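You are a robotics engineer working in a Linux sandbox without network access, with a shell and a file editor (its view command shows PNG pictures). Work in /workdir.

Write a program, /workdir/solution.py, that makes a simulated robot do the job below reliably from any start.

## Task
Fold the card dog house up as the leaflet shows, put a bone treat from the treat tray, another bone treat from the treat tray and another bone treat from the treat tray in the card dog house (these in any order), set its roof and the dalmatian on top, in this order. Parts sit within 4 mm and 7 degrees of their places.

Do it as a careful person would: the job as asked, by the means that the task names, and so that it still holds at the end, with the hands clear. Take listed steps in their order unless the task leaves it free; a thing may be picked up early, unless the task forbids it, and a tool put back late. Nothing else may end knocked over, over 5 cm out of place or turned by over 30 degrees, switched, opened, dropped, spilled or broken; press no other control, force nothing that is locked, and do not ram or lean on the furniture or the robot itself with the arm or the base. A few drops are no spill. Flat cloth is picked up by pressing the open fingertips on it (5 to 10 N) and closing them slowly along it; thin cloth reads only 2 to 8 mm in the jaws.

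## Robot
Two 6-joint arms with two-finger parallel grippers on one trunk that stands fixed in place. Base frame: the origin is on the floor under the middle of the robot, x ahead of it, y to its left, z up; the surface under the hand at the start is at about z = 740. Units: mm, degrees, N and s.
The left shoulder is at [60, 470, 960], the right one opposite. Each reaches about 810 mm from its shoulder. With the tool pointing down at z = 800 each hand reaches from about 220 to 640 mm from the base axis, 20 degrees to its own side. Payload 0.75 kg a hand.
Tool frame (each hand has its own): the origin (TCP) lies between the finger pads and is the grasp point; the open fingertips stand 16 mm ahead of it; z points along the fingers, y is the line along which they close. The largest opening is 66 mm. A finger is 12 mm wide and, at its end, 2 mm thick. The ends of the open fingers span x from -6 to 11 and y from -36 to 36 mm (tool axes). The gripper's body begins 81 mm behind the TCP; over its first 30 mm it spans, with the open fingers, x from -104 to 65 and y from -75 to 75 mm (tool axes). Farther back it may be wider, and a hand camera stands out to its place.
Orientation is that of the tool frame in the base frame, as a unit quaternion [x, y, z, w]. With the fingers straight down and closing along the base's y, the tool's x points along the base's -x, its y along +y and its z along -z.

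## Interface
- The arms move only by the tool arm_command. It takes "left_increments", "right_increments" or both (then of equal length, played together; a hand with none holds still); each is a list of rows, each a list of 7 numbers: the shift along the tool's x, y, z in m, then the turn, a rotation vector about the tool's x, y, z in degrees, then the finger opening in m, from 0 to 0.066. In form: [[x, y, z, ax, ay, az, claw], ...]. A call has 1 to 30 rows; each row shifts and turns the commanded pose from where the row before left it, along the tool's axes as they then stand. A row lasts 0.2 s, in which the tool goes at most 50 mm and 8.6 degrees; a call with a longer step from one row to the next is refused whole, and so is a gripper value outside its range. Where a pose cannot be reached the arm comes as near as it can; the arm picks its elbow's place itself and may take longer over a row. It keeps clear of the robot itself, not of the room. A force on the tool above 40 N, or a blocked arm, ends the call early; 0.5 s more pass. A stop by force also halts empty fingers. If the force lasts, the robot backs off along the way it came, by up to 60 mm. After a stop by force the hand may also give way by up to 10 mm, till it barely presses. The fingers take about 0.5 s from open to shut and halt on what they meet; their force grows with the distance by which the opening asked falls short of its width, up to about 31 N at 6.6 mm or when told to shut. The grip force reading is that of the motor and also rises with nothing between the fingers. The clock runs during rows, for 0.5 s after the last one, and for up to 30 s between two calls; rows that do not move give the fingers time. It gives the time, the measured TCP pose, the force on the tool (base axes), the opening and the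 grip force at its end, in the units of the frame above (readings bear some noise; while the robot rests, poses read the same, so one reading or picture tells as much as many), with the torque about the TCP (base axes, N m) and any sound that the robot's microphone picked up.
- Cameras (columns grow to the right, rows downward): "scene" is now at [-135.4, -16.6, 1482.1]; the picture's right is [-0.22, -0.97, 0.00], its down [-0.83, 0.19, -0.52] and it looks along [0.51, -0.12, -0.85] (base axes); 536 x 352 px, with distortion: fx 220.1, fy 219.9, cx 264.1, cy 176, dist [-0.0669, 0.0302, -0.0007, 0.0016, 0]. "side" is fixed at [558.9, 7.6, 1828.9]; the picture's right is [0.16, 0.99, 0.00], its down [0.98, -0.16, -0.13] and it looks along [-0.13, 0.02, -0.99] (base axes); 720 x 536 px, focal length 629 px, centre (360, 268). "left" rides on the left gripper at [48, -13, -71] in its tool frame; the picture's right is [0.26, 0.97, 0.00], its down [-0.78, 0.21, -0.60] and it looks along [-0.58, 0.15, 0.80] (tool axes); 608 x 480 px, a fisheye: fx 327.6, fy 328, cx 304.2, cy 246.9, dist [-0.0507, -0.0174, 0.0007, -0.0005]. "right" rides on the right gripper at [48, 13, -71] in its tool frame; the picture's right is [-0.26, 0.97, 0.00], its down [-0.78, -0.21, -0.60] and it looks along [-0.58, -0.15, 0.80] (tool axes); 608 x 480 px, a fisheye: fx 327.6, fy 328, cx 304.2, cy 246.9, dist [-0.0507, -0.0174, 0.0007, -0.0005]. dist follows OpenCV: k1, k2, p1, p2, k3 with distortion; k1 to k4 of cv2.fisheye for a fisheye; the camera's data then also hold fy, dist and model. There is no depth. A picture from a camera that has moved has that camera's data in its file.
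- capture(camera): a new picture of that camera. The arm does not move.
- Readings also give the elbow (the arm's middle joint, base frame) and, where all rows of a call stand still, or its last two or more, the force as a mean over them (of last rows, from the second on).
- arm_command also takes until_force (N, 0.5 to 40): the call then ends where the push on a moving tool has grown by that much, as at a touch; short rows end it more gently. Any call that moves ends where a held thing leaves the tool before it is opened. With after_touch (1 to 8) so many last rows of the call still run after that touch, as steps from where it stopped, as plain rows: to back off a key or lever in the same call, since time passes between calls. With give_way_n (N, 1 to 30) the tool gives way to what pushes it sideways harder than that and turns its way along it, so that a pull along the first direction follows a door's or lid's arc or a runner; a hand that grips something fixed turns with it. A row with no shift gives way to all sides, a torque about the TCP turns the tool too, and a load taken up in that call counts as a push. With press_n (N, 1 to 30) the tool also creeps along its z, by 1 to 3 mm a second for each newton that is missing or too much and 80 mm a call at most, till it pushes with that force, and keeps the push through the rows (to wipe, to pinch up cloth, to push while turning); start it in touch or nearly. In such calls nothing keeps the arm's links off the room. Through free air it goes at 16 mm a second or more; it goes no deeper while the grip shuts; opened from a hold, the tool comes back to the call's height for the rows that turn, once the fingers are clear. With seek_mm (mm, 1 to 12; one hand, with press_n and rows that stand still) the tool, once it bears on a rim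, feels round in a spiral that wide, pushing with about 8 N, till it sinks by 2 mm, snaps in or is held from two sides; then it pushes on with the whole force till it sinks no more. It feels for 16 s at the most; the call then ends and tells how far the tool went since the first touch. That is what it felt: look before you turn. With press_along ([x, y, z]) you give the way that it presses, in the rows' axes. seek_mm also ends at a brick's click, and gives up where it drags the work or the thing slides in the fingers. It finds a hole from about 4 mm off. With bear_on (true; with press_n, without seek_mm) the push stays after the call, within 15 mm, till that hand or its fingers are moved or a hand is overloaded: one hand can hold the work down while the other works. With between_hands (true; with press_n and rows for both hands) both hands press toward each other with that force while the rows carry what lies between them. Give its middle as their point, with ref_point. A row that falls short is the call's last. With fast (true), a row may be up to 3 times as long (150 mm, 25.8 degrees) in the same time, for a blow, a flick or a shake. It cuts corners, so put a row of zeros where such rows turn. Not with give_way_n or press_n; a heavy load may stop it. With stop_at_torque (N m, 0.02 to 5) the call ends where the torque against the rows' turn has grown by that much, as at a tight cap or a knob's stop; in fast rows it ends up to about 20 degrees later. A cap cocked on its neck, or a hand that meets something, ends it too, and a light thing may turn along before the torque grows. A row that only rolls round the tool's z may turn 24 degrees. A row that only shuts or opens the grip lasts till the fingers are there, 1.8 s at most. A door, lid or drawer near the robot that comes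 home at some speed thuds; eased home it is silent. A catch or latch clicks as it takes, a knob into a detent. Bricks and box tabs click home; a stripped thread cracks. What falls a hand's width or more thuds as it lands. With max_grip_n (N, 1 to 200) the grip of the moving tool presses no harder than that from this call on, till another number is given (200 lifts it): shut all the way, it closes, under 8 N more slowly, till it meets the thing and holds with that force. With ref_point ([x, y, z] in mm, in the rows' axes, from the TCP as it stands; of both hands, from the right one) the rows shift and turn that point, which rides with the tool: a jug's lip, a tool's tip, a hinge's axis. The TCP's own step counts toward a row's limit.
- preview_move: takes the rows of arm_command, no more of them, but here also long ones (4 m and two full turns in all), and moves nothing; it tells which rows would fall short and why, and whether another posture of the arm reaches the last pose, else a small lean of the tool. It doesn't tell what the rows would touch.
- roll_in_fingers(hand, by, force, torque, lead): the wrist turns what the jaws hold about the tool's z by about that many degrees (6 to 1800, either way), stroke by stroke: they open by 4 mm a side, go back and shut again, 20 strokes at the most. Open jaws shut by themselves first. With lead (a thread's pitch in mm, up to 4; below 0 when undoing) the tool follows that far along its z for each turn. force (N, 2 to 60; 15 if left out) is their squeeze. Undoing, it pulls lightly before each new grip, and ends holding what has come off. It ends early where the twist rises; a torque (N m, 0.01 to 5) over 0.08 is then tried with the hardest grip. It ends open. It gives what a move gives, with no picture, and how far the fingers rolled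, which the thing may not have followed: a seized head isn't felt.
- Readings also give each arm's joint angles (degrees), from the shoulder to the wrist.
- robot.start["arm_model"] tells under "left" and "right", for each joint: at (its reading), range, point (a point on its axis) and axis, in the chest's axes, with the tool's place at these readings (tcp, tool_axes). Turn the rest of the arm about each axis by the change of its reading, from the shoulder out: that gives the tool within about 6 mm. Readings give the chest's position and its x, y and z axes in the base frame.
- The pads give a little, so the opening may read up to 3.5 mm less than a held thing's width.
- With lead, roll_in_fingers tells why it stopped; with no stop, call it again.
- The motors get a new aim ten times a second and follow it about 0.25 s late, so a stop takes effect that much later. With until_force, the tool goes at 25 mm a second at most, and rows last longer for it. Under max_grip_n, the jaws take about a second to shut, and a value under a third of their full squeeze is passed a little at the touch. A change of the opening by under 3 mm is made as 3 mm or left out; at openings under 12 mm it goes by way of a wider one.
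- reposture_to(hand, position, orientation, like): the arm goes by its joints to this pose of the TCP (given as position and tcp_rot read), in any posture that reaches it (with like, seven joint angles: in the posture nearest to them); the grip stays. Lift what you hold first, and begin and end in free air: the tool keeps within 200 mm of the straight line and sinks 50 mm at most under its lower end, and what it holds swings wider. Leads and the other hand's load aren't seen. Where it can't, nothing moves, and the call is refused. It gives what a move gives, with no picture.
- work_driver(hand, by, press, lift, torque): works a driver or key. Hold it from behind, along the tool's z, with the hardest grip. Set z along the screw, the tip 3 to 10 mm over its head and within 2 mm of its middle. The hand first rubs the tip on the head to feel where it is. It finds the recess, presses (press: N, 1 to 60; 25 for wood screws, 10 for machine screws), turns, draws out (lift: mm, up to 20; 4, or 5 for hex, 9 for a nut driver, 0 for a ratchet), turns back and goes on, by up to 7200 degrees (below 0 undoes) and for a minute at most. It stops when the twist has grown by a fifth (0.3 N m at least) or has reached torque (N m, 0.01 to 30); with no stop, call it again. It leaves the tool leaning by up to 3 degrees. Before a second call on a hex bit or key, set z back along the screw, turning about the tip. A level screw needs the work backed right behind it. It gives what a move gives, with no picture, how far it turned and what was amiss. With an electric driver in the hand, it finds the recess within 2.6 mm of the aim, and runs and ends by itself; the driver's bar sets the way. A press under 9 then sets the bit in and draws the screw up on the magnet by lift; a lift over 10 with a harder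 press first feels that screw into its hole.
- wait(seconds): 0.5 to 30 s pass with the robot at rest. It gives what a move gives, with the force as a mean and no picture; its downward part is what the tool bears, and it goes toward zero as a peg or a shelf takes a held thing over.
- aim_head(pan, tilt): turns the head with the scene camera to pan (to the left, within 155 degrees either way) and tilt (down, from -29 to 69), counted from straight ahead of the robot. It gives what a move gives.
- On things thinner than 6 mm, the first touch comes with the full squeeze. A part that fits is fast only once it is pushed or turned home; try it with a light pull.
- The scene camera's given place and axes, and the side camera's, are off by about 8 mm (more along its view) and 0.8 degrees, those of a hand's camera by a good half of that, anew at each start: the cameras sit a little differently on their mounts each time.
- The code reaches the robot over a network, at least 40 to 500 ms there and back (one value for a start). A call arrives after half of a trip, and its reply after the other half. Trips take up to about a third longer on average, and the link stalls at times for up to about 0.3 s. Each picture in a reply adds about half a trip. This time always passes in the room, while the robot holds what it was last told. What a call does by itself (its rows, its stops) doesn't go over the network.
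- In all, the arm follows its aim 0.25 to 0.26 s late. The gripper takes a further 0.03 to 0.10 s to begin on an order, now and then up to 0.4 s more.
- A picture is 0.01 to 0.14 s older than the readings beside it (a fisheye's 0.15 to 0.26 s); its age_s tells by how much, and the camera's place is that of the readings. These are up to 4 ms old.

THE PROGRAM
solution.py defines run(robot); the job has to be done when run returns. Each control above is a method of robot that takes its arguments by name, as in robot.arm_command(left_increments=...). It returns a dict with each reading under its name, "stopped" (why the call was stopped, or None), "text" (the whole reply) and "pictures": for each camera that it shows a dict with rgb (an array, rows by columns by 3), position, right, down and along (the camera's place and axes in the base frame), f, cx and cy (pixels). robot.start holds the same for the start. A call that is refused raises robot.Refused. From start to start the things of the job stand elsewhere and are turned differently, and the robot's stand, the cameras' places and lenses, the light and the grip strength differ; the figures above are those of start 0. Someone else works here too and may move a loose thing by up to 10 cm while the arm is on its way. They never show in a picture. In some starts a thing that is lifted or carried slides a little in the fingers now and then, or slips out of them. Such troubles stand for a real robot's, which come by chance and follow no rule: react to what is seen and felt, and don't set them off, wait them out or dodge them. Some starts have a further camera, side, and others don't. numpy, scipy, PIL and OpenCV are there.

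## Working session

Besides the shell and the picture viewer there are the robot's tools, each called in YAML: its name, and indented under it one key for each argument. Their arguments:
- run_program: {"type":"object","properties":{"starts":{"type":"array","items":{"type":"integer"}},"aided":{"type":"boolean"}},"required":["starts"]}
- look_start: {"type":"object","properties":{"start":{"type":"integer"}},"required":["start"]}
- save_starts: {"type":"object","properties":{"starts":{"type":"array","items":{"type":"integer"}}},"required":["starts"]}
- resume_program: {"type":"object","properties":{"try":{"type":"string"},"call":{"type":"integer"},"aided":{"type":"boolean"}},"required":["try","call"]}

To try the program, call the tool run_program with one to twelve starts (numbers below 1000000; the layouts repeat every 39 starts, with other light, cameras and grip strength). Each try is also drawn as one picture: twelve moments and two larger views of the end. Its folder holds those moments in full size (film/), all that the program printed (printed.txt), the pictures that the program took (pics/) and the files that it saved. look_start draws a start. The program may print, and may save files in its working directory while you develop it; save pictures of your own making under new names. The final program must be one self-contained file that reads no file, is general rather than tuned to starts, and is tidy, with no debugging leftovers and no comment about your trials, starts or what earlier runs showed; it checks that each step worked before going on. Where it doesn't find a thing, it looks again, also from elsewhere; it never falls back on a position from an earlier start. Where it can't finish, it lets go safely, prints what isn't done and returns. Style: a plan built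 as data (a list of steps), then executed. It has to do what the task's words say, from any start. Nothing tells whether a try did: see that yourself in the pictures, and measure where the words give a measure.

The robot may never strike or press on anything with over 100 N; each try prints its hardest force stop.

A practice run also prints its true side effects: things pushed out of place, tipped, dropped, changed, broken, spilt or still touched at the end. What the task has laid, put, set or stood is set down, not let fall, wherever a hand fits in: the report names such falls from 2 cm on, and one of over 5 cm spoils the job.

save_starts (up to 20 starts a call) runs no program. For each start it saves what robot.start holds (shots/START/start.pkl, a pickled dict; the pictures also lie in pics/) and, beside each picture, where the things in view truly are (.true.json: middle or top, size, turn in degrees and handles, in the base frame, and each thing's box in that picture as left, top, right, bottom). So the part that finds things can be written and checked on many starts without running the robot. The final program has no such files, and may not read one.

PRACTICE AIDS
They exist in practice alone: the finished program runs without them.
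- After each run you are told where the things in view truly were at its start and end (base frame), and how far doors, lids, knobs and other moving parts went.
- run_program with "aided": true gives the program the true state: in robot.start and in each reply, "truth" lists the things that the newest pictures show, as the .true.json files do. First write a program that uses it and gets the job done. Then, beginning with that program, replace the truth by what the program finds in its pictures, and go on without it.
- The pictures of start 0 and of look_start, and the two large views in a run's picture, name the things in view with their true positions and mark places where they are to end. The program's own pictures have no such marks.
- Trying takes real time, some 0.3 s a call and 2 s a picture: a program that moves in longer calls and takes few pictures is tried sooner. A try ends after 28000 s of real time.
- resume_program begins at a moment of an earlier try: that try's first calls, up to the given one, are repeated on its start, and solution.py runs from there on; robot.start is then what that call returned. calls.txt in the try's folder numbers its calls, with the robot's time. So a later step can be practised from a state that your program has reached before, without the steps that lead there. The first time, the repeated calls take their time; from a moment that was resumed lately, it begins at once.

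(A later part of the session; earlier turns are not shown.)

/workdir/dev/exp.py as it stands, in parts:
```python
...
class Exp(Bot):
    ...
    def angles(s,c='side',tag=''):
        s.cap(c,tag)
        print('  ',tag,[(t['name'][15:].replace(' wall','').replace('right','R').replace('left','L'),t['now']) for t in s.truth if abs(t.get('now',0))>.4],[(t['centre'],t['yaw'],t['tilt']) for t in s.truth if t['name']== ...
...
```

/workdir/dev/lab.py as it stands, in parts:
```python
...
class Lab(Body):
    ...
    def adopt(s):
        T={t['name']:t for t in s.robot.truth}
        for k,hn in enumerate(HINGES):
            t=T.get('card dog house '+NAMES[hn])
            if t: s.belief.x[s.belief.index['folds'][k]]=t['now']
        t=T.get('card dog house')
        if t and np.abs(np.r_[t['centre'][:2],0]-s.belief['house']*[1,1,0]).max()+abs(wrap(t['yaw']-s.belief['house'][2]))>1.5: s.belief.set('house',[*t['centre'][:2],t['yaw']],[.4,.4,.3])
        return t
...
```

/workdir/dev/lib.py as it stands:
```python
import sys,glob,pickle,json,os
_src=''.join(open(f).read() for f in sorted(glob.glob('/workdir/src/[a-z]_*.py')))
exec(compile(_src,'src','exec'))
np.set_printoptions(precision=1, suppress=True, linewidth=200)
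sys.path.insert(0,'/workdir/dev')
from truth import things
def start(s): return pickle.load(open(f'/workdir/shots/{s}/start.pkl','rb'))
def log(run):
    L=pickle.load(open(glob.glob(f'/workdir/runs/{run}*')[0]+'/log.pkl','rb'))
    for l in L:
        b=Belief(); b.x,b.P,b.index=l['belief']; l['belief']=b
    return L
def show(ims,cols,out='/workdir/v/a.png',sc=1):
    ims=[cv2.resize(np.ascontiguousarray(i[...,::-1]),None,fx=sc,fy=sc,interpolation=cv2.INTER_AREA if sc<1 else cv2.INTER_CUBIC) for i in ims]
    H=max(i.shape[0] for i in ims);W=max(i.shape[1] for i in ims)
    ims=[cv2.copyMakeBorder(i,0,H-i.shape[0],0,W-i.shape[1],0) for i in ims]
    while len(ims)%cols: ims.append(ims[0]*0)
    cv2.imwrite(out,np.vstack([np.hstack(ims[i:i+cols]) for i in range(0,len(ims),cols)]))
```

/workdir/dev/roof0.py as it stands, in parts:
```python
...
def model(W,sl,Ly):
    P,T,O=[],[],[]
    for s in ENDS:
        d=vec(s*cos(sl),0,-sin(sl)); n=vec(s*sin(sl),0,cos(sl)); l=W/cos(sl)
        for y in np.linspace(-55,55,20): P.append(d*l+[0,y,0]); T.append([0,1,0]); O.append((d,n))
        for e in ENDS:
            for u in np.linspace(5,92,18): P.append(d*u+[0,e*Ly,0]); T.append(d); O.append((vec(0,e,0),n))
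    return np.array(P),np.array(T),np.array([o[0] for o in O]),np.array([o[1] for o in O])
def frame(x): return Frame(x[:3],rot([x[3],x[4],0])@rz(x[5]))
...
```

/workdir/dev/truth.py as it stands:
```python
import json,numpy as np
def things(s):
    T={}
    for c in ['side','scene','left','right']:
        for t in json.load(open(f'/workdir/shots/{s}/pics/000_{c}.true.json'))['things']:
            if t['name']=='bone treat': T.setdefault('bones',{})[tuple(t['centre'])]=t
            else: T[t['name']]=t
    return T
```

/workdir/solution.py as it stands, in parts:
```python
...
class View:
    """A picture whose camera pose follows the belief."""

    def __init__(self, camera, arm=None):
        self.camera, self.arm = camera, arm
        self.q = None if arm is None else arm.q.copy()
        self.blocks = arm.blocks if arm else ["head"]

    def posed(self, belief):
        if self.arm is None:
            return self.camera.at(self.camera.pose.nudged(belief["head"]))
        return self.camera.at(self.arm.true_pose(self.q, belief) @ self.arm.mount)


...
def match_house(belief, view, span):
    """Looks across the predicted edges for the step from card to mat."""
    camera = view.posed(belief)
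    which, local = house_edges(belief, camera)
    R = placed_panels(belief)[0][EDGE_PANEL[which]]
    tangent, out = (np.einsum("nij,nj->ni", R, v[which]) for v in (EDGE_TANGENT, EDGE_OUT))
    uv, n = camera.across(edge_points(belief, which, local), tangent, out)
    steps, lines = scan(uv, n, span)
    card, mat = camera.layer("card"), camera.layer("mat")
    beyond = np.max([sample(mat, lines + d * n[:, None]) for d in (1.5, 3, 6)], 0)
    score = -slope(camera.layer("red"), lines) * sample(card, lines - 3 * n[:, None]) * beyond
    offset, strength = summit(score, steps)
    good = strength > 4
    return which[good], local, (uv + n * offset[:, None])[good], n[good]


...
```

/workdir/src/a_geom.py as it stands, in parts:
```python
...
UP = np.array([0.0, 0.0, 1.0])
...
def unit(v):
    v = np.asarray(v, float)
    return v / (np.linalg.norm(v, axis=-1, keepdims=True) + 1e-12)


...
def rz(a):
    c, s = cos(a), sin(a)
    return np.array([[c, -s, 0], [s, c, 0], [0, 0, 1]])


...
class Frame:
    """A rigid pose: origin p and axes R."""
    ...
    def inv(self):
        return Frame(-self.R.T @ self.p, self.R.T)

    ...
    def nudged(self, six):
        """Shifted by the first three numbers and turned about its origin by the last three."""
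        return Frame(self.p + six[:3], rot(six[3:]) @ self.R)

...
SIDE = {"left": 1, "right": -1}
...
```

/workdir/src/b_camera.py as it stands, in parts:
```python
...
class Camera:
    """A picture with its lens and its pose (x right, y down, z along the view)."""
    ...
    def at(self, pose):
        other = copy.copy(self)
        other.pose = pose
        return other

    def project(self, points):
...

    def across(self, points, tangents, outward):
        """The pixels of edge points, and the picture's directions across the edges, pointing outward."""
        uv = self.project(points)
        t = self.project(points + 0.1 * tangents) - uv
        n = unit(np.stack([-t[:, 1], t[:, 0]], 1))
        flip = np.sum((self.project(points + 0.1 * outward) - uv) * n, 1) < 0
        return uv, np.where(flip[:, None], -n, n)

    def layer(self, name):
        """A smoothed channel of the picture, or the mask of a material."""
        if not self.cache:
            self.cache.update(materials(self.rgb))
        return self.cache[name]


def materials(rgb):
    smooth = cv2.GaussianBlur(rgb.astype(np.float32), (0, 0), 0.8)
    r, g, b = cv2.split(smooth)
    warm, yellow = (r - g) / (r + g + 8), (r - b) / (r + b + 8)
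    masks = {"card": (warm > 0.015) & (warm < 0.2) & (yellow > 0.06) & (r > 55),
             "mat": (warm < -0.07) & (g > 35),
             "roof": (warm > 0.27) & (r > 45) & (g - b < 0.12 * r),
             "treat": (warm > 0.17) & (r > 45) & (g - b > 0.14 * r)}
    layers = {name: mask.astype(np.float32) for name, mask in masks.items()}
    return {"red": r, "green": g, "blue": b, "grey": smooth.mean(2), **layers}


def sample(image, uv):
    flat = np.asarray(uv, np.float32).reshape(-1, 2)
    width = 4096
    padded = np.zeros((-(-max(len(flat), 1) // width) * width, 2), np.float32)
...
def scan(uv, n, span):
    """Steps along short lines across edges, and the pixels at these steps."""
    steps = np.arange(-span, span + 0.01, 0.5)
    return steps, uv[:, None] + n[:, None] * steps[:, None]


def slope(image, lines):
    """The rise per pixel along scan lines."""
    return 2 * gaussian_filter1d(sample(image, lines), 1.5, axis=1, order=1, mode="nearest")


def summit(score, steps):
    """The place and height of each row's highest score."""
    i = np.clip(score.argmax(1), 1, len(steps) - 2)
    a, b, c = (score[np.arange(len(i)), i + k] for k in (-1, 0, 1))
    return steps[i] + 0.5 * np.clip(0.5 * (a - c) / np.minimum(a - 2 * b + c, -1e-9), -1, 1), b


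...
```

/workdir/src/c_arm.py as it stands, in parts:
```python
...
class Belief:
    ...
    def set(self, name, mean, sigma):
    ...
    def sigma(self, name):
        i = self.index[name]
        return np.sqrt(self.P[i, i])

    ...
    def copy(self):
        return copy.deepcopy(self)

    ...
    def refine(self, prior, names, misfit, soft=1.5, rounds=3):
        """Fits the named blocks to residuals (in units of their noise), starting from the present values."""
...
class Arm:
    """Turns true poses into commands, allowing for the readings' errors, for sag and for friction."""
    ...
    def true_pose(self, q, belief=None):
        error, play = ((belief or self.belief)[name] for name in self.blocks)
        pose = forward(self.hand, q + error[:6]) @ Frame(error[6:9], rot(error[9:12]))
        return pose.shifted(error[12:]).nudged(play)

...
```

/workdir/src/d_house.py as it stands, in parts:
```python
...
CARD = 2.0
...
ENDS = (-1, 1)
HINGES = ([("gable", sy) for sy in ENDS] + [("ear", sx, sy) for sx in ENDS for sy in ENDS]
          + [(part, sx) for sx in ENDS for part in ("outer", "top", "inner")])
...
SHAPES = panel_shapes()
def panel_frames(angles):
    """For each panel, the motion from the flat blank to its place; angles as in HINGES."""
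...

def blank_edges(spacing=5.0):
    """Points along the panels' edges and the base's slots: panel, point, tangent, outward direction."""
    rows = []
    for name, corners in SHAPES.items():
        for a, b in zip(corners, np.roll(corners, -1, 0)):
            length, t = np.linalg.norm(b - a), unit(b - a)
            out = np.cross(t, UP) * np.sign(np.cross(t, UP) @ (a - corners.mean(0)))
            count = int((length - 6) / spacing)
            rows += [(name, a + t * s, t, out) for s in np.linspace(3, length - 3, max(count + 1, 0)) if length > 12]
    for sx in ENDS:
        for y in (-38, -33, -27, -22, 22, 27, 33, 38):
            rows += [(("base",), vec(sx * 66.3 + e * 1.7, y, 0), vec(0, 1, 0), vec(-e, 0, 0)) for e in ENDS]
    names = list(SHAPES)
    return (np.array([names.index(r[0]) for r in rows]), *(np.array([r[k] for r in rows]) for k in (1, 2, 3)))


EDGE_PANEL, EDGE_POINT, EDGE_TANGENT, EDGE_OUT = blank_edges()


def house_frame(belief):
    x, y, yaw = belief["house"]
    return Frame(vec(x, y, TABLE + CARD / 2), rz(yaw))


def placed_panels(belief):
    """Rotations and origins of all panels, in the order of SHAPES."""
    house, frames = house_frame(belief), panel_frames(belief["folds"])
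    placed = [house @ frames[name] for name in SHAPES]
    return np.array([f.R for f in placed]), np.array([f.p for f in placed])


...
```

View /workdir/v/a.png

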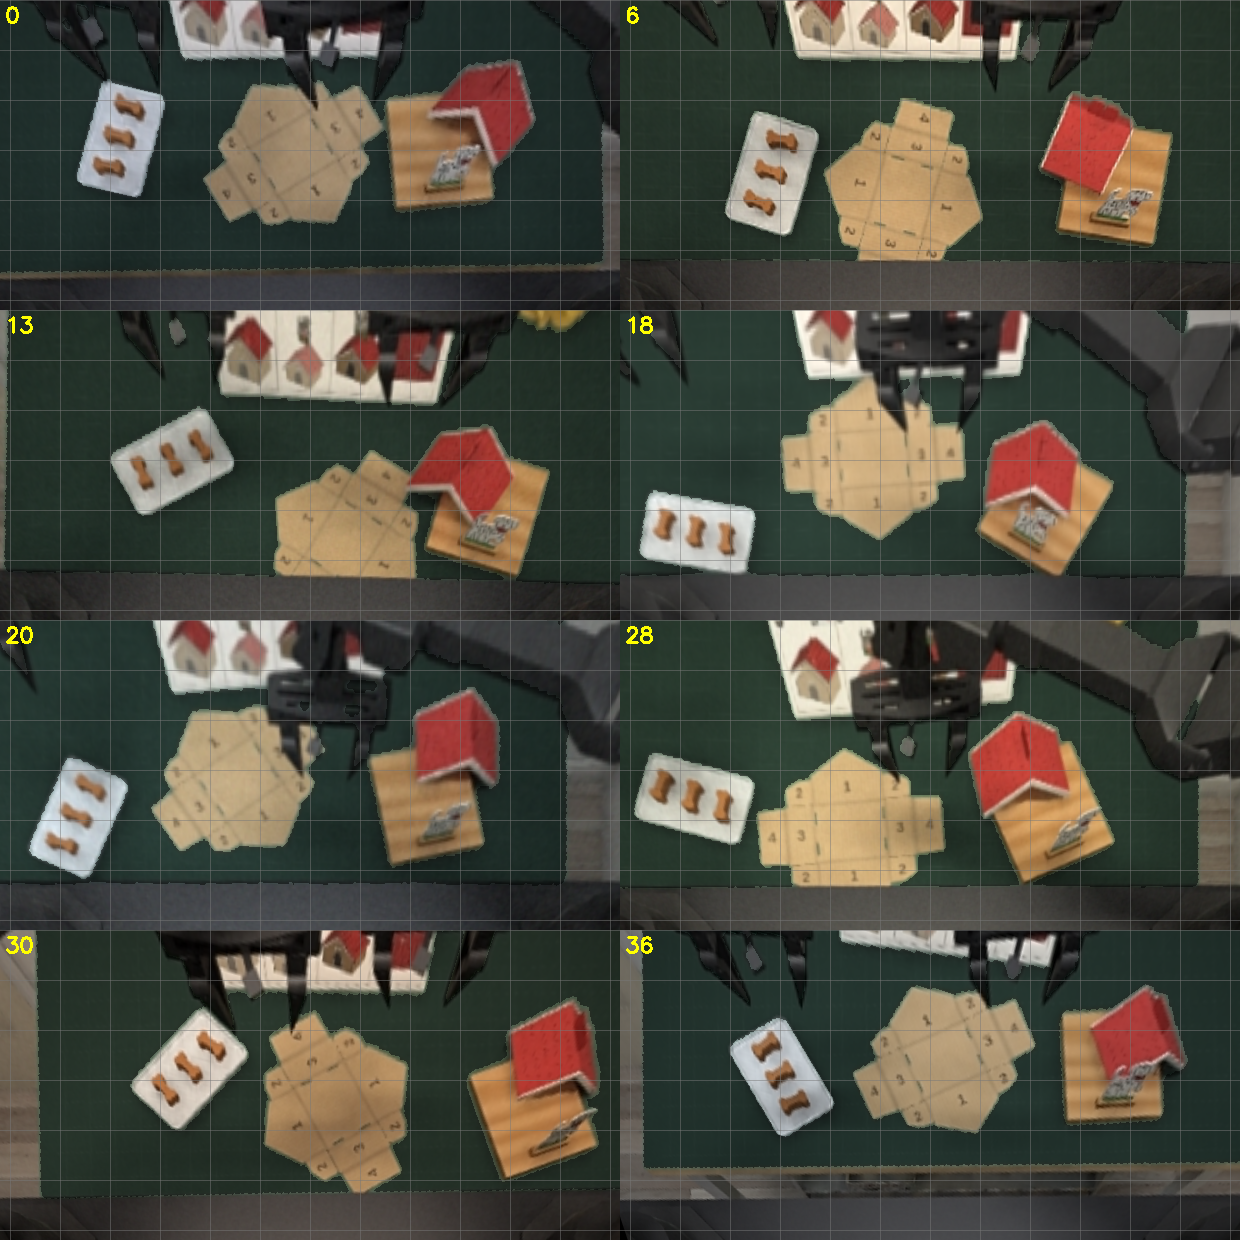

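```bash
cd /workdir; cp -r src dev/src_old; python3 - <<'E'
import re
p='src/b_camera.py'; s=open(p).read()
s=s.replace('''    layers = {name: mask.astype(np.float32) for name, mask in masks.items()}
    return {"red": r, "green": g, "blue": b, "grey": smooth.mean(2), **layers}
''','''    layers = {name: mask.astype(np.float32) for name, mask in masks.items()}
    square = np.ones((5, 5), np.uint8)
    high, low = cv2.dilate(r, square), cv2.erode(r, square)
    return {"red": r, "green": g, "grey": smooth.mean(2), "warmth": 200 * warm, **layers,
            "lit": (np.maximum(masks["card"], masks["mat"])).astype(np.float32),
            "contrast": cv2.GaussianBlur(np.minimum((high - low) / (high + 20) / 0.4, 1), (0, 0), 1)}
''')
open(p,'w').write(s)
p='src/d_house.py'; s=open(p).read()
s=s.replace('''EDGE_PANEL, EDGE_POINT, EDGE_TANGENT, EDGE_OUT = blank_edges()
''','''EDGE_PANEL, EDGE_POINT, EDGE_TANGENT, EDGE_OUT = blank_edges()
EDGE_IS_CUT = ~np.any([within(corners, EDGE_POINT + 3 * EDGE_OUT) for corners in SHAPES.values()], 0)
''')
s=s.replace('''def blank_edges(''','''def within(corners, points):
    """Which points lie over a convex outline."""
    sides, to = np.roll(corners, -1, 0) - corners, points[:, None] - corners
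    turn = sides[:, 0] * to[..., 1] - sides[:, 1] * to[..., 0]
    return np.all(turn > 0, 1) | np.all(turn < 0, 1)


def blank_edges(''')
s=s[:s.index('def placed_panels')]+'''def placed_panels(belief, folds=None):
    """Rotations and origins of all panels, in the order of SHAPES."""
    house, frames = house_frame(belief), panel_frames(belief["folds"] if folds is None else folds)
    placed = [house @ frames[name] for name in SHAPES]
    return np.array([f.R for f in placed]), np.array([f.p for f in placed])


def on_panels(panels, local, which=slice(None)):
    """Points that belong to the edge points, taken from the flat blank to their places."""
    R, p = (part[EDGE_PANEL[which]] for part in panels)
    return np.einsum("nij,nj->ni", R, local[which]) + p


def turned_with_panels(panels, directions):
    return np.einsum("nij,nj->ni", panels[0][EDGE_PANEL], directions)


def hidden_by_panels(eye, points, panels, skip=-1):
    """Which points lie behind a panel other than their own, seen from the eye."""
    hidden = np.zeros(len(points), bool)
    for k, (corners, R, p) in enumerate(zip(SHAPES.values(), *panels)):
        e, local = (eye - p) @ R, (points - p) @ R
        share = e[2] / (e[2] - local[:, 2] + 1e-9)
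        crossed = within(corners, e + share[:, None] * (local - e))
        hidden |= crossed & (share > 0) & (share < 1) & (np.abs(local[:, 2]) > 1.5) & (skip != k)
    return hidden
'''
open(p,'w').write(s)
p='src/b_camera.py'; s=open(p).read()
s=s.replace('''    def across(self''','''    def shows(self, points, border=4):
        uv = self.project(points)
        return np.all((uv > border) & (uv < np.array(self.rgb.shape[1::-1]) - 1 - border), -1)

    def across(self''')
s=s.replace('''        return self.cache[name]
''','''        return self.cache[name]

    def read(self, name, points):
        return sample(self.layer(name), self.project(points))
''')
open(p,'w').write(s)
E
cat > src/e_see.py <<'E'


# ---------------------------------------------------------------- fitting models to pictures

class View:
    """A picture whose camera pose follows the belief."""

    def __init__(self, camera, arm=None):
        self.camera, self.arm = camera, arm
        self.q = None if arm is None else arm.q.copy()
        self.blocks = arm.blocks if arm else ["head"]

    def posed(self, belief):
        if self.arm is None:
            return self.camera.at(self.camera.pose.nudged(belief["head"]))
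        return self.camera.at(self.arm.true_pose(self.q, belief) @ self.arm.mount)


def fit(belief, view, model, spans=(12, 7, 4, 3), guess=None):
    """Refines the belief with one picture of a model, starting from a guessed pose; returns the matches that agree."""
    prior, blocks = belief.copy(), list(dict.fromkeys([*view.blocks, *model.blocks]))
    if guess is not None:
        corners = model.corners[view.posed(belief).shows(guess(model.corners), -60)]
        pixels = view.posed(belief).project(guess(corners))
        belief.refine(prior, blocks, lambda: (view.posed(belief).project(model.pose(corners)) - pixels).ravel() / 2, soft=50, rounds=4)
    for span in spans:
        points, seen, n = model.match(view.posed(belief), span)
        if len(seen) < 8:
            belief.adopt(prior)
            return 0

        def misfit():
            return np.sum((view.posed(belief).project(points()) - seen) * n, 1)
        belief.refine(prior, blocks, misfit, soft=max(0.6, span / 5), rounds=2)
    return int(np.sum(np.abs(misfit()) < 1))


def search(pose, judge, reach, step, turns, lifts=(0,)):
    """The best of a grid of level shifts and turns of a pose; judge(axes, places) scores many places at once."""
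    axis = step * np.arange(-(reach // step), reach // step + 1)
    places = pose.p + np.stack(np.meshgrid(axis, axis, lifts), -1).reshape(-1, 3)
    best = (-np.inf, pose)
    for turn in turns:
        R = rz(turn) @ pose.R
        score = judge(R, places[:, None])
        if score.max() > best[0]:
            best = (score.max(), Frame(places[score.argmax()], R))
    return best


def box_corners(*half):
    return np.stack(np.meshgrid(*[(-h, 0, h) for h in half]), -1).reshape(-1, 3).astype(float)


# ---------------------------------------------------------------- seeing the house

class House:
    """The card's pose on the table and the angles of its folds."""

    blocks = ["house", "folds"]
    corners = box_corners(70, 56, 0)

    def __init__(self, belief):
        self.belief = belief
        belief.set("house", [400, 0, 0], [200, 200, 90])
        belief.set("folds", np.zeros(len(HINGES)), np.full(len(HINGES), 0.2))

    @property
    def pose(self):
        return house_frame(self.belief)

    @property
    def place(self):
        return self.belief["house"]

    def panel(self, *name):
        return self.pose @ panel_frames(self.belief["folds"])[name]

    def fold(self, *hinge):
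        return self.belief["folds"][HINGES.index(hinge)]

    def set_folds(self, angles, sigma=3):
        folds, sigmas = self.belief["folds"], self.belief.sigma("folds")
        for hinge, angle in angles.items():
            folds[HINGES.index(hinge)], sigmas[HINGES.index(hinge)] = angle, sigma
        self.belief.set("folds", folds, sigmas)

    def match(self, camera, span):
        """Looks across the predicted edges for the step from card to mat."""
        panels = placed_panels(self.belief)
        normal = turned_with_panels(panels, np.tile(UP, (len(EDGE_POINT), 1)))
        facing = np.sum(unit(camera.pose.p - on_panels(panels, EDGE_POINT)) * normal, 1)
        local = EDGE_POINT + UP * (CARD / 2 * np.sign(facing))[:, None]
        world = on_panels(panels, local)
        shown = camera.shows(world) & (np.abs(facing) > 0.1) & ~hidden_by_panels(camera.pose.p, world, panels, EDGE_PANEL)
        uv, n = camera.across(world, turned_with_panels(panels, EDGE_TANGENT), turned_with_panels(panels, EDGE_OUT))
        steps, lines = scan(uv, n, span)
        beyond = np.max([sample(camera.layer("mat"), lines + d * n[:, None]) for d in (1.5, 3, 6)], 0)
        score = -slope(camera.layer("red"), lines) * sample(camera.layer("card"), lines - 3 * n[:, None]) * beyond
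        offset, strength = summit(score, steps)
        good = shown & (strength > 4)
        return lambda: on_panels(placed_panels(self.belief), local, good), (uv + n * offset[:, None])[good], n[good]

    def outline(self, eye, margin):
        """Pairs of points just inside and just outside the house's outline as seen from the eye, in its frame."""
        panels = placed_panels(self.belief)
        inside, outside = (on_panels(panels, EDGE_POINT + d * EDGE_OUT) for d in (-margin, margin))
        apart = np.linalg.norm(np.cross(unit(inside - eye), outside - inside), axis=1) > 0.6 * margin
        clear = apart & ~hidden_by_panels(eye, eye + 4 * (outside - eye), panels)
        return self.pose.inv()(inside[clear]), self.pose.inv()(outside[clear])

    def find(self, camera, reach, step, turns, lifts=(0,)):
        """The pose at which the house's outline best meets the picture's, and the share of it that does."""
        inside, outside = (part[::2] for part in self.outline(camera.pose.p, 0.8 * step))

        def judge(R, places):
            return (camera.read("card", inside @ R.T + places) * camera.read("mat", outside @ R.T + places)).mean(1)
        return search(self.pose, judge, reach, step, turns, lifts)

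    def borne_out(self, camera):
        """The share of the outline in view at which the picture agrees with the belief."""
        inside, outside = (self.pose(part) for part in self.outline(camera.pose.p, 4))
        agrees = camera.read("card", inside) * camera.read("mat", outside)
        differs = camera.read("mat", inside) + camera.read("card", outside) * camera.read("lit", inside) / 2
        return agrees.sum() / (agrees.sum() + np.minimum(differs, 1).sum() + 3)

    def judge_folds(self, camera, folds, moving):
        """How well the cut edges of the moving panels meet edges in the picture, and their faces meet card."""
        panels = placed_panels(self.belief, folds)
        mine = EDGE_IS_CUT & np.isin(EDGE_PANEL, moving)
        rim, face = (on_panels(panels, EDGE_POINT - d * EDGE_OUT, mine) for d in (0, 5))
        shown = camera.shows(rim) & ~hidden_by_panels(camera.pose.p, rim, panels, EDGE_PANEL[mine])
        shown = shown * np.maximum(camera.read("lit", rim), camera.read("lit", face))
        return np.sum(shown * (camera.read("contrast", rim) - 0.45)) - np.sum(camera.read("mat", face))

    def measure(self, camera, hinges, choices):
        """Sets some folds to the choice of angles that the picture bears out best; returns its score."""
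        columns = [HINGES.index(hinge) for hinge in hinges]
        moving = [list(SHAPES).index(hinge) for hinge in hinges]
        trials = np.tile(self.belief["folds"], (len(choices), 1))
        trials[:, columns] = np.reshape(choices, (len(choices), -1))
        scores = [self.judge_folds(camera, folds, moving) for folds in trials]
        self.set_folds(dict(zip(hinges, trials[np.argmax(scores), columns])), 2)
        return max(scores)
E
cat > dev/tv1.py <<'E'
from lib import *
import time
def mkarm(l,h,b):
    q,mp,mR,w=l['arms'][h]; a=Arm.__new__(Arm); a.hand=h; a.blocks=[h+' error',h+' play']; a.belief=b; a.q=q; a.mount=Frame(mp,mR); return a
def house_of(b):
    H=House.__new__(House); H.belief=b; return H
if __name__=='__main__':
  for run in sys.argv[1:]:
    for l in log(run):
        if l['cam'] not in SIDE: continue
        b=l['belief'].copy(); H=house_of(b); true=b['folds'].copy()
        b.set('folds',true,np.full(12,1.5)); v=View(Camera(l['pic']),mkarm(l,l['cam'],b))
        t=time.time(); n=fit(b,v,H); c=v.posed(b); q=H.borne_out(c); t1=time.time()-t
        out=[]
        for k,hn in enumerate(HINGES[:6]):
            if hn[0]=='ear' and true[ENDS.index(hn[2])]<60: continue
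            b2=b.copy(); H2=house_of(b2); sc=H2.measure(c,[hn],np.arange(-20 if hn[0]=='ear' else 0,160,2.))
            e=b2['folds'][k]-true[k]; out.append('%s%3.0f%+4.0f(%2.0f)%s'%(hn[0][0],true[k],e,sc,'*' if abs(e)>5 else ' '))
        print(run,l['n'],l['cam'][0],'%-8s'%l['tag'],'n%3d q%.2f'%(n,q),*out)
  print(t1,time.time()-t)
E
cd dev; python3 tv1.py 020 018 | cut -c1-150
```

```text
020 187 r          n138 q0.89 g 90  -0(13)  g 91 +31( 8)* e-13  -1( 2)  e-13+167( 3)* e-13 +13( 2)* e-13  -1( 0) 
020 189 r          n110 q0.89 g 90  -0(16)  g 91  +1( 6)  e-13  +1( 4)  e-13+151( 2)* e-13  +1( 1)  e-13  +1( 0) 
020 198 l          n 63 q0.88 g 93  +1( 7)  g 91 +35( 7)* e-13 +87( 3)* e-13  -1(-1)  e-13+171( 3)* e-13+105( 0)*
020 201 l half     n 44 q0.90 g 92  +2( 2)  g 91 +47( 4)* e-13  -7( 0)* e-13+171( 1)* e 38  +2( 4)  e-13  +1( 1) 
020 203 l ear in   n 11 q0.55 g 92  +0( 4)  g 91 +43( 3)* e-13  -7( 0)* e-13  -7( 0)* e148  -0( 5)  e-13+105( 1)*
020 207 l ear back n 54 q0.87 g 92  -0( 8)  g 91 +23( 5)* e-13  -7( 0)* e-13  -3( 0)  e127-127( 8)* e-13  -1( 1) 
020 212 r          n 54 q0.53 g 90  -0(13)  g 91  +1(12)  e-13+129( 6)* e-13 +19( 5)* e 89  +3( 6)  e-13  +3( 2) 
020 214 r          n 56 q0.70 g 90  -0(11)  g 91  +1(17)  e-13+131( 6)* e-13  +1( 7)  e 89  +1( 3)  e-13 +81( 2)*
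020 221 l          n 73 q0.89 g 90  -0( 4)  g 89  +1( 4)  e-13  -7( 0)* e-13  -7( 0)* e 89  +1( 4)  e-13  +1( 4) 
020 224 l half     n 38 q0.87 g 90 +36( 2)* g 89  +1( 3)  e-13  -7( 0)* e-13  -7( 0)* e 89  +1( 8)  e 49  +1( 5) 
020 226 l ear in   n 14 q0.53 g 90 +30( 0)* g 89  +1( 3)  e-13  -7( 0)* e-13  -7( 0)* e 89  +1( 3)  e135  +1( 3) 
020 230 l ear back n 67 q0.92 g 90  -0( 5)  g 89  +1( 7)  e-13  -7( 0)* e-13  -7( 0)* e 89  +1( 6)  e 81  +1( 5) 
020 232 l          n154 q0.93 g 90 +28(10)* g 89  +1(10)  e-13  +3(-0)  e-13+171( 2)* e 89  -1( 4)  e 81 -81( 6)*
020 234 l          n 39 q0.94 g 90 +40( 1)* g 89 +37( 1)* e-13  -7( 0)* e-13  -7( 0)* e 89  -1( 4)  e 81 -81( 5)*
020 241 l lifted   n 89 q0.88 g 90 -90( 1)* g 91  +1( 3)  e-13  -7( 0)* e-13+171( 1)* e 89  -1( 2)  e 81  -3( 2) 
020 245 l          n150 q0.90 g 90 +28(10)* g 90  +2(11)  e-13  +1(-1)  e-13+171( 3)* e 89  -1( 4)  e 81 -81( 6)*
020 247 l          n 43 q0.95 g 90 +50( 1)* g 90 +36( 1)* e-13  -7( 0)* e-13  -7( 0)* e 89  -1( 4)  e 81  -3( 4) 
020 255 l lifted   n 76 q0.89 g 90 -90( 1)* g 90  +2( 4)  e-13  -7( 0)* e-13 +37( 1)* e 89  -1( 4)  e 87  -3( 6) 
020 259 l          n109 q0.78 g 90 +28(11)* g 90  +2(13)  e-13  -3(-0)  e-13+171( 3)* e 89  -1( 5)  e 83  -1( 4) 
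020 261 l          n 38 q0.93 g 90 +50( 1)* g 90 +32( 0)* e-13  -7( 0)* e-13  -7( 0)* e 89  +1( 4)  e 83  -3( 6) 
020 269 l lifted   n 88 q0.89 g 90 +46( 2)* g 90  +2( 3)  e-13  -7( 0)* e-13 +43( 1)* e 89  -1( 4)  e 87  -5( 6) 
020 273 l          n118 q0.79 g 90 +28(13)* g 90  +2(13)  e-13  +1(-1)  e-13+171( 3)* e 89  -1( 5)  e 83  -1( 4) 
020 275 l          n 39 q0.94 g 90 +40( 1)* g 90 +34( 0)* e-13  -7( 0)* e-13  -7( 0)* e 89  -1( 4)  e 83  -3( 6) 
020 280 l lifted   n 86 q0.90 g 90 +20( 1)* g 90  +2( 4)  e-13  -7(-0)* e-13 +47( 1)* e 89  -1( 4)  e 87  -3( 6) 
018 5 l          n123 q0.92 g -0  +0(18)  g -0 +56( 1)*
018 7 l          n 66 q0.78 g -0  +0(14)  g -0  +0( 0) 
018 19 l          n147 q0.97 g  0  +0(17)  g  0  +2( 1) 
018 21 l          n 80 q0.89 g  0  +0(14)  g  0  +0( 0) 
018 30 l          n148 q0.97 g  0  +0(17)  g  0 +52( 1)*
018 32 l          n 82 q0.90 g  0  +0(14)  g  0  +0( 0) 
018 41 l          n150 q0.97 g  0  +0(18)  g  0 +52( 1)*
018 43 l          n 78 q0.88 g  0  +0(15)  g  0 +94( 1)*
018 55 l          n147 q0.97 g  0  +0(18)  g  0 +58( 1)*
018 57 l          n 82 q0.90 g  0  +2(14)  g  0  +0( 0) 
018 66 r          n153 q0.97 g  0  +0(18)  g  0  +0(17) 
018 68 r          n110 q0.95 g  0  +0(14)  g  0  +0( 6) 
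018 75 l          n130 q0.96 g  0  +2(18)  g  0  +2(11) 
018 77 l          n 92 q0.89 g  0  +0(17)  g  0+136( 1)*
018 86 l lifted   n120 q0.95 g 19  +1(14)  g  0  +0(16) 
018 88 l pushed   n 84 q0.91 g 19  -7( 1)* g  0  +0(15) 
018 91 l back     n128 q0.96 g 19  -1(15)  g  0  +2(18) 
018 94 l          n139 q0.96 g 19  -1(18)  g  0  +2(10) 
018 98 l pushed   n 97 q0.93 g150  -0( 4)  g  0  +0(14)  e-16 +44( 2)* e-17  +5( 1)*
018 101 l back     n 98 q0.96 g 91  +1(13)  g  0  +0(17)  e-13  +1( 4)  e-13+163( 3)*
018 109 l          n114 q0.90 g 91  -1( 8)  g  0  +2(18)  e-13 +77( 1)* e-13  +3( 2) 
018 119 r          n147 q0.96 g 91  -1(11)  g  0  +2(17)  e-13  -1( 2)  e-13 +73( 3)*
018 128 r          n135 q0.87 g 90  -0( 5)  g  0  +0(18)  e-13  +1( 4)  e-13  +3( 1) 
018 130 r          n 90 q0.85 g 90  +2( 4)  g  0  +0(14)  e-13+147( 3)* e-13  +3( 6) 
018 135 l          n102 q0.96 g 90 +44( 6)* g  0  +2(18)  e-13 +83( 2)* e-13 +57( 2)*
018 137 l          n 88 q0.89 g 90  +2( 2)  g  0  +2(17)  e-13+163( 1)* e-13+149( 1)*
018 146 l lifted   n 93 q0.95 g 90 +48( 6)* g  5  +1(16)  e-13  +9( 1)* e-13+161( 1)*
018 148 l pushed   n 69 q0.78 g 90  -0( 3)  g  5  -1( 1)  e-13  -7( 0)* e-13  -3( 1) 
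018 151 l back     n109 q0.95 g 90 +40( 8)* g  5  +1(17)  e-13 +85( 1)* e-13  -1( 1) 
018 154 l          n105 q0.96 g 90 +46( 4)* g  5  +1(18)  e-13 +81( 2)* e-13  -7( 0)*
018 156 l          n 92 q0.90 g 90  +8( 3)* g  5  +1(18)  e-13+163( 1)* e-13+145( 1)*
018 165 l lifted   n 83 q0.91 g 90 +48( 7)* g 59  +1(16)  e-13  +9( 1)* e-13+161( 2)*
018 167 l pushed   n 80 q0.86 g 90  -0( 3)  g151  +1( 6)  e-13 +81( 0)* e-19  +7( 2)* e-13+149( 1)* e-18 +50( 2)*
018 170 l back     n111 q0.92 g 90 +40( 7)* g 91  +1(15)  e-13 +19( 1)* e-13 +79( 2)* e-13  +1( 0)  e-13  +1( 3) 
0.13064360618591309 0.6181750297546387
```

```bash
cd /workdir; python3 - <<'E'
p='src/e_see.py'; s=open(p).read()
s=s[:s.index('    def judge_folds')]+'''    def judge_folds(self, camera, evidence, folds, moving):
        """How well the cut edges of the moving panels meet edges in the picture, and their faces meet card."""
        panels = placed_panels(self.belief, folds)
        mine = EDGE_IS_CUT & np.isin(EDGE_PANEL, moving)
        rim, face = (on_panels(panels, EDGE_POINT - d * EDGE_OUT, mine) for d in (0, 5))
        shown = camera.shows(rim) & ~hidden_by_panels(camera.pose.p, rim, panels, EDGE_PANEL[mine])
        shown = shown * np.maximum(camera.read("lit", rim), camera.read("lit", face))
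        return np.sum(shown * sample(evidence, camera.project(rim))) - np.sum(camera.read("mat", face))

    def measure(self, camera, hinges, choices):
        """Sets some folds to the choice of angles that the picture bears out best; returns its score."""
        columns = [HINGES.index(hinge) for hinge in hinges]
        moving = [list(SHAPES).index(hinge) for hinge in hinges]
        evidence = camera.layer("contrast") - 0.5
        known = np.zeros(evidence.shape, np.uint8)
        edges = camera.project(on_panels(placed_panels(self.belief), EDGE_POINT))
        for k, name in enumerate(SHAPES):
            if k not in moving and not (name[0] == "ear" and ("gable", name[2]) in hinges):
                line = edges[EDGE_PANEL == k].round().astype(np.int32)
                steps = np.linalg.norm(np.diff(EDGE_POINT[EDGE_PANEL == k], axis=0), axis=1)
                cv2.polylines(known, np.split(line, np.flatnonzero(steps > 8) + 1), False, 1, 7)
        evidence[known > 0] = np.minimum(evidence[known > 0], 0.1)
        trials = np.tile(self.belief["folds"], (len(choices), 1))
        trials[:, columns] = np.reshape(choices, (len(choices), -1))
        scores = [self.judge_folds(camera, evidence, folds, moving) for folds in trials]
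        self.set_folds(dict(zip(hinges, trials[np.argmax(scores), columns])), 2)
        return max(scores)
'''
open(p,'w').write(s)
E
cd dev; python3 tv1.py 020 018 | cut -c1-150 | awk 'NR%2==0'
```

```text
020 189 r          n110 q0.89 g 90  -0(14)  g 91  +1( 4)  e-13  +1( 3)  e-13+151( 2)* e-13  +5( 0)  e-13  +1(-0) 
020 201 l half     n 44 q0.90 g 92  +2( 2)  g 91 +47( 4)* e-13  -7( 0)* e-13+171( 1)* e 38  +2( 3)  e-13  +1(-0) 
020 207 l ear back n 54 q0.87 g 92  -0( 1)  g 91  -1( 2)  e-13  -7( 0)* e-13  -3( 0)  e127  -1( 3)  e-13  -1( 1) 
020 214 r          n 56 q0.70 g 90  -0( 9)  g 91  +1(15)  e-13+133( 4)* e-13  +1( 6)  e 89  +1( 2)  e-13 +81( 1)*
020 224 l half     n 38 q0.87 g 90 +12( 1)* g 89  +1( 3)  e-13  -7( 0)* e-13  -7( 0)* e 89  +1( 6)  e 49  +1( 4) 
020 230 l ear back n 67 q0.92 g 90  -0( 4)  g 89  +1( 6)  e-13  -7( 0)* e-13  -7( 0)* e 89  +1( 3)  e 81  +1( 3) 
020 234 l          n 39 q0.94 g 90 +40( 1)* g 89 +37( 0)* e-13  -7( 0)* e-13  -7( 0)* e 89  -1( 3)  e 81  -3( 3) 
020 245 l          n150 q0.90 g 90  -0( 3)  g 90  +2( 8)  e-13  +1(-2)  e-13+171( 2)* e 89  -1( 3)  e 81  -1( 3) 
020 255 l lifted   n 76 q0.89 g 90 -90( 1)* g 90  +2( 3)  e-13  -7(-0)* e-13 +37( 0)* e 89  -1( 4)  e 87  -3( 5) 
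020 261 l          n 38 q0.93 g 90 +40( 1)* g 90 +32( 0)* e-13  -7( 0)* e-13  -7( 0)* e 89  +1( 3)  e 83  -3( 5) 
020 273 l          n118 q0.79 g 90 +28( 3)* g 90  +2( 7)  e-13  +3(-1)  e-13+171( 1)* e 89  -1( 4)  e 83  -1( 3) 
020 280 l lifted   n 86 q0.90 g 90 +20( 1)* g 90  +2( 3)  e-13  -7(-0)* e-13 +59( 0)* e 89  -1( 4)  e 87  -3( 5) 
018 7 l          n 66 q0.78 g -0  +0(12)  g -0  +0( 0) 
018 21 l          n 80 q0.89 g  0  +0(13)  g  0  +0( 0) 
018 32 l          n 82 q0.90 g  0  +0(13)  g  0  +0( 0) 
018 43 l          n 78 q0.88 g  0  +0(13)  g  0  +0( 0) 
018 57 l          n 82 q0.90 g  0  +2(12)  g  0  +0( 0) 
018 68 r          n110 q0.95 g  0  +0(12)  g  0  +0( 6) 
018 77 l          n 92 q0.89 g  0  +0(16)  g  0+136( 1)*
018 88 l pushed   n 84 q0.91 g 19  -7( 1)* g  0  +0(13) 
018 94 l          n139 q0.96 g 19  -1(17)  g  0  +2( 9) 
018 101 l back     n 98 q0.96 g 91  +1(10)  g  0  +0(16)  e-13+143( 1)* e-13 +81( 2)*
018 119 r          n147 q0.96 g 91  -1( 9)  g  0  +2(16)  e-13  -1( 0)  e-13 +73( 2)*
018 130 r          n 90 q0.85 g 90  +2( 3)  g  0  +0(12)  e-13+147( 2)* e-13+149( 1)*
018 137 l          n 88 q0.89 g 90  +2( 2)  g  0  +2(16)  e-13+165( 0)* e-13+149( 1)*
018 148 l pushed   n 69 q0.78 g 90  -0( 2)  g  5  -1( 1)  e-13  -7( 0)* e-13  -7( 1)*
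018 154 l          n105 q0.96 g 90 +46( 2)* g  5  +1(17)  e-13 +81( 1)* e-13  -7( 0)*
018 165 l lifted   n 83 q0.91 g 90 +48( 2)* g 59  +1(14)  e-13  +9( 1)* e-13+159( 1)*
018 170 l back     n111 q0.92 g 90 +40( 2)* g 91  +1(12)  e-13 +19( 1)* e-13 +81( 1)* e-13  +1(-0)  e-13+141( 1)*
```

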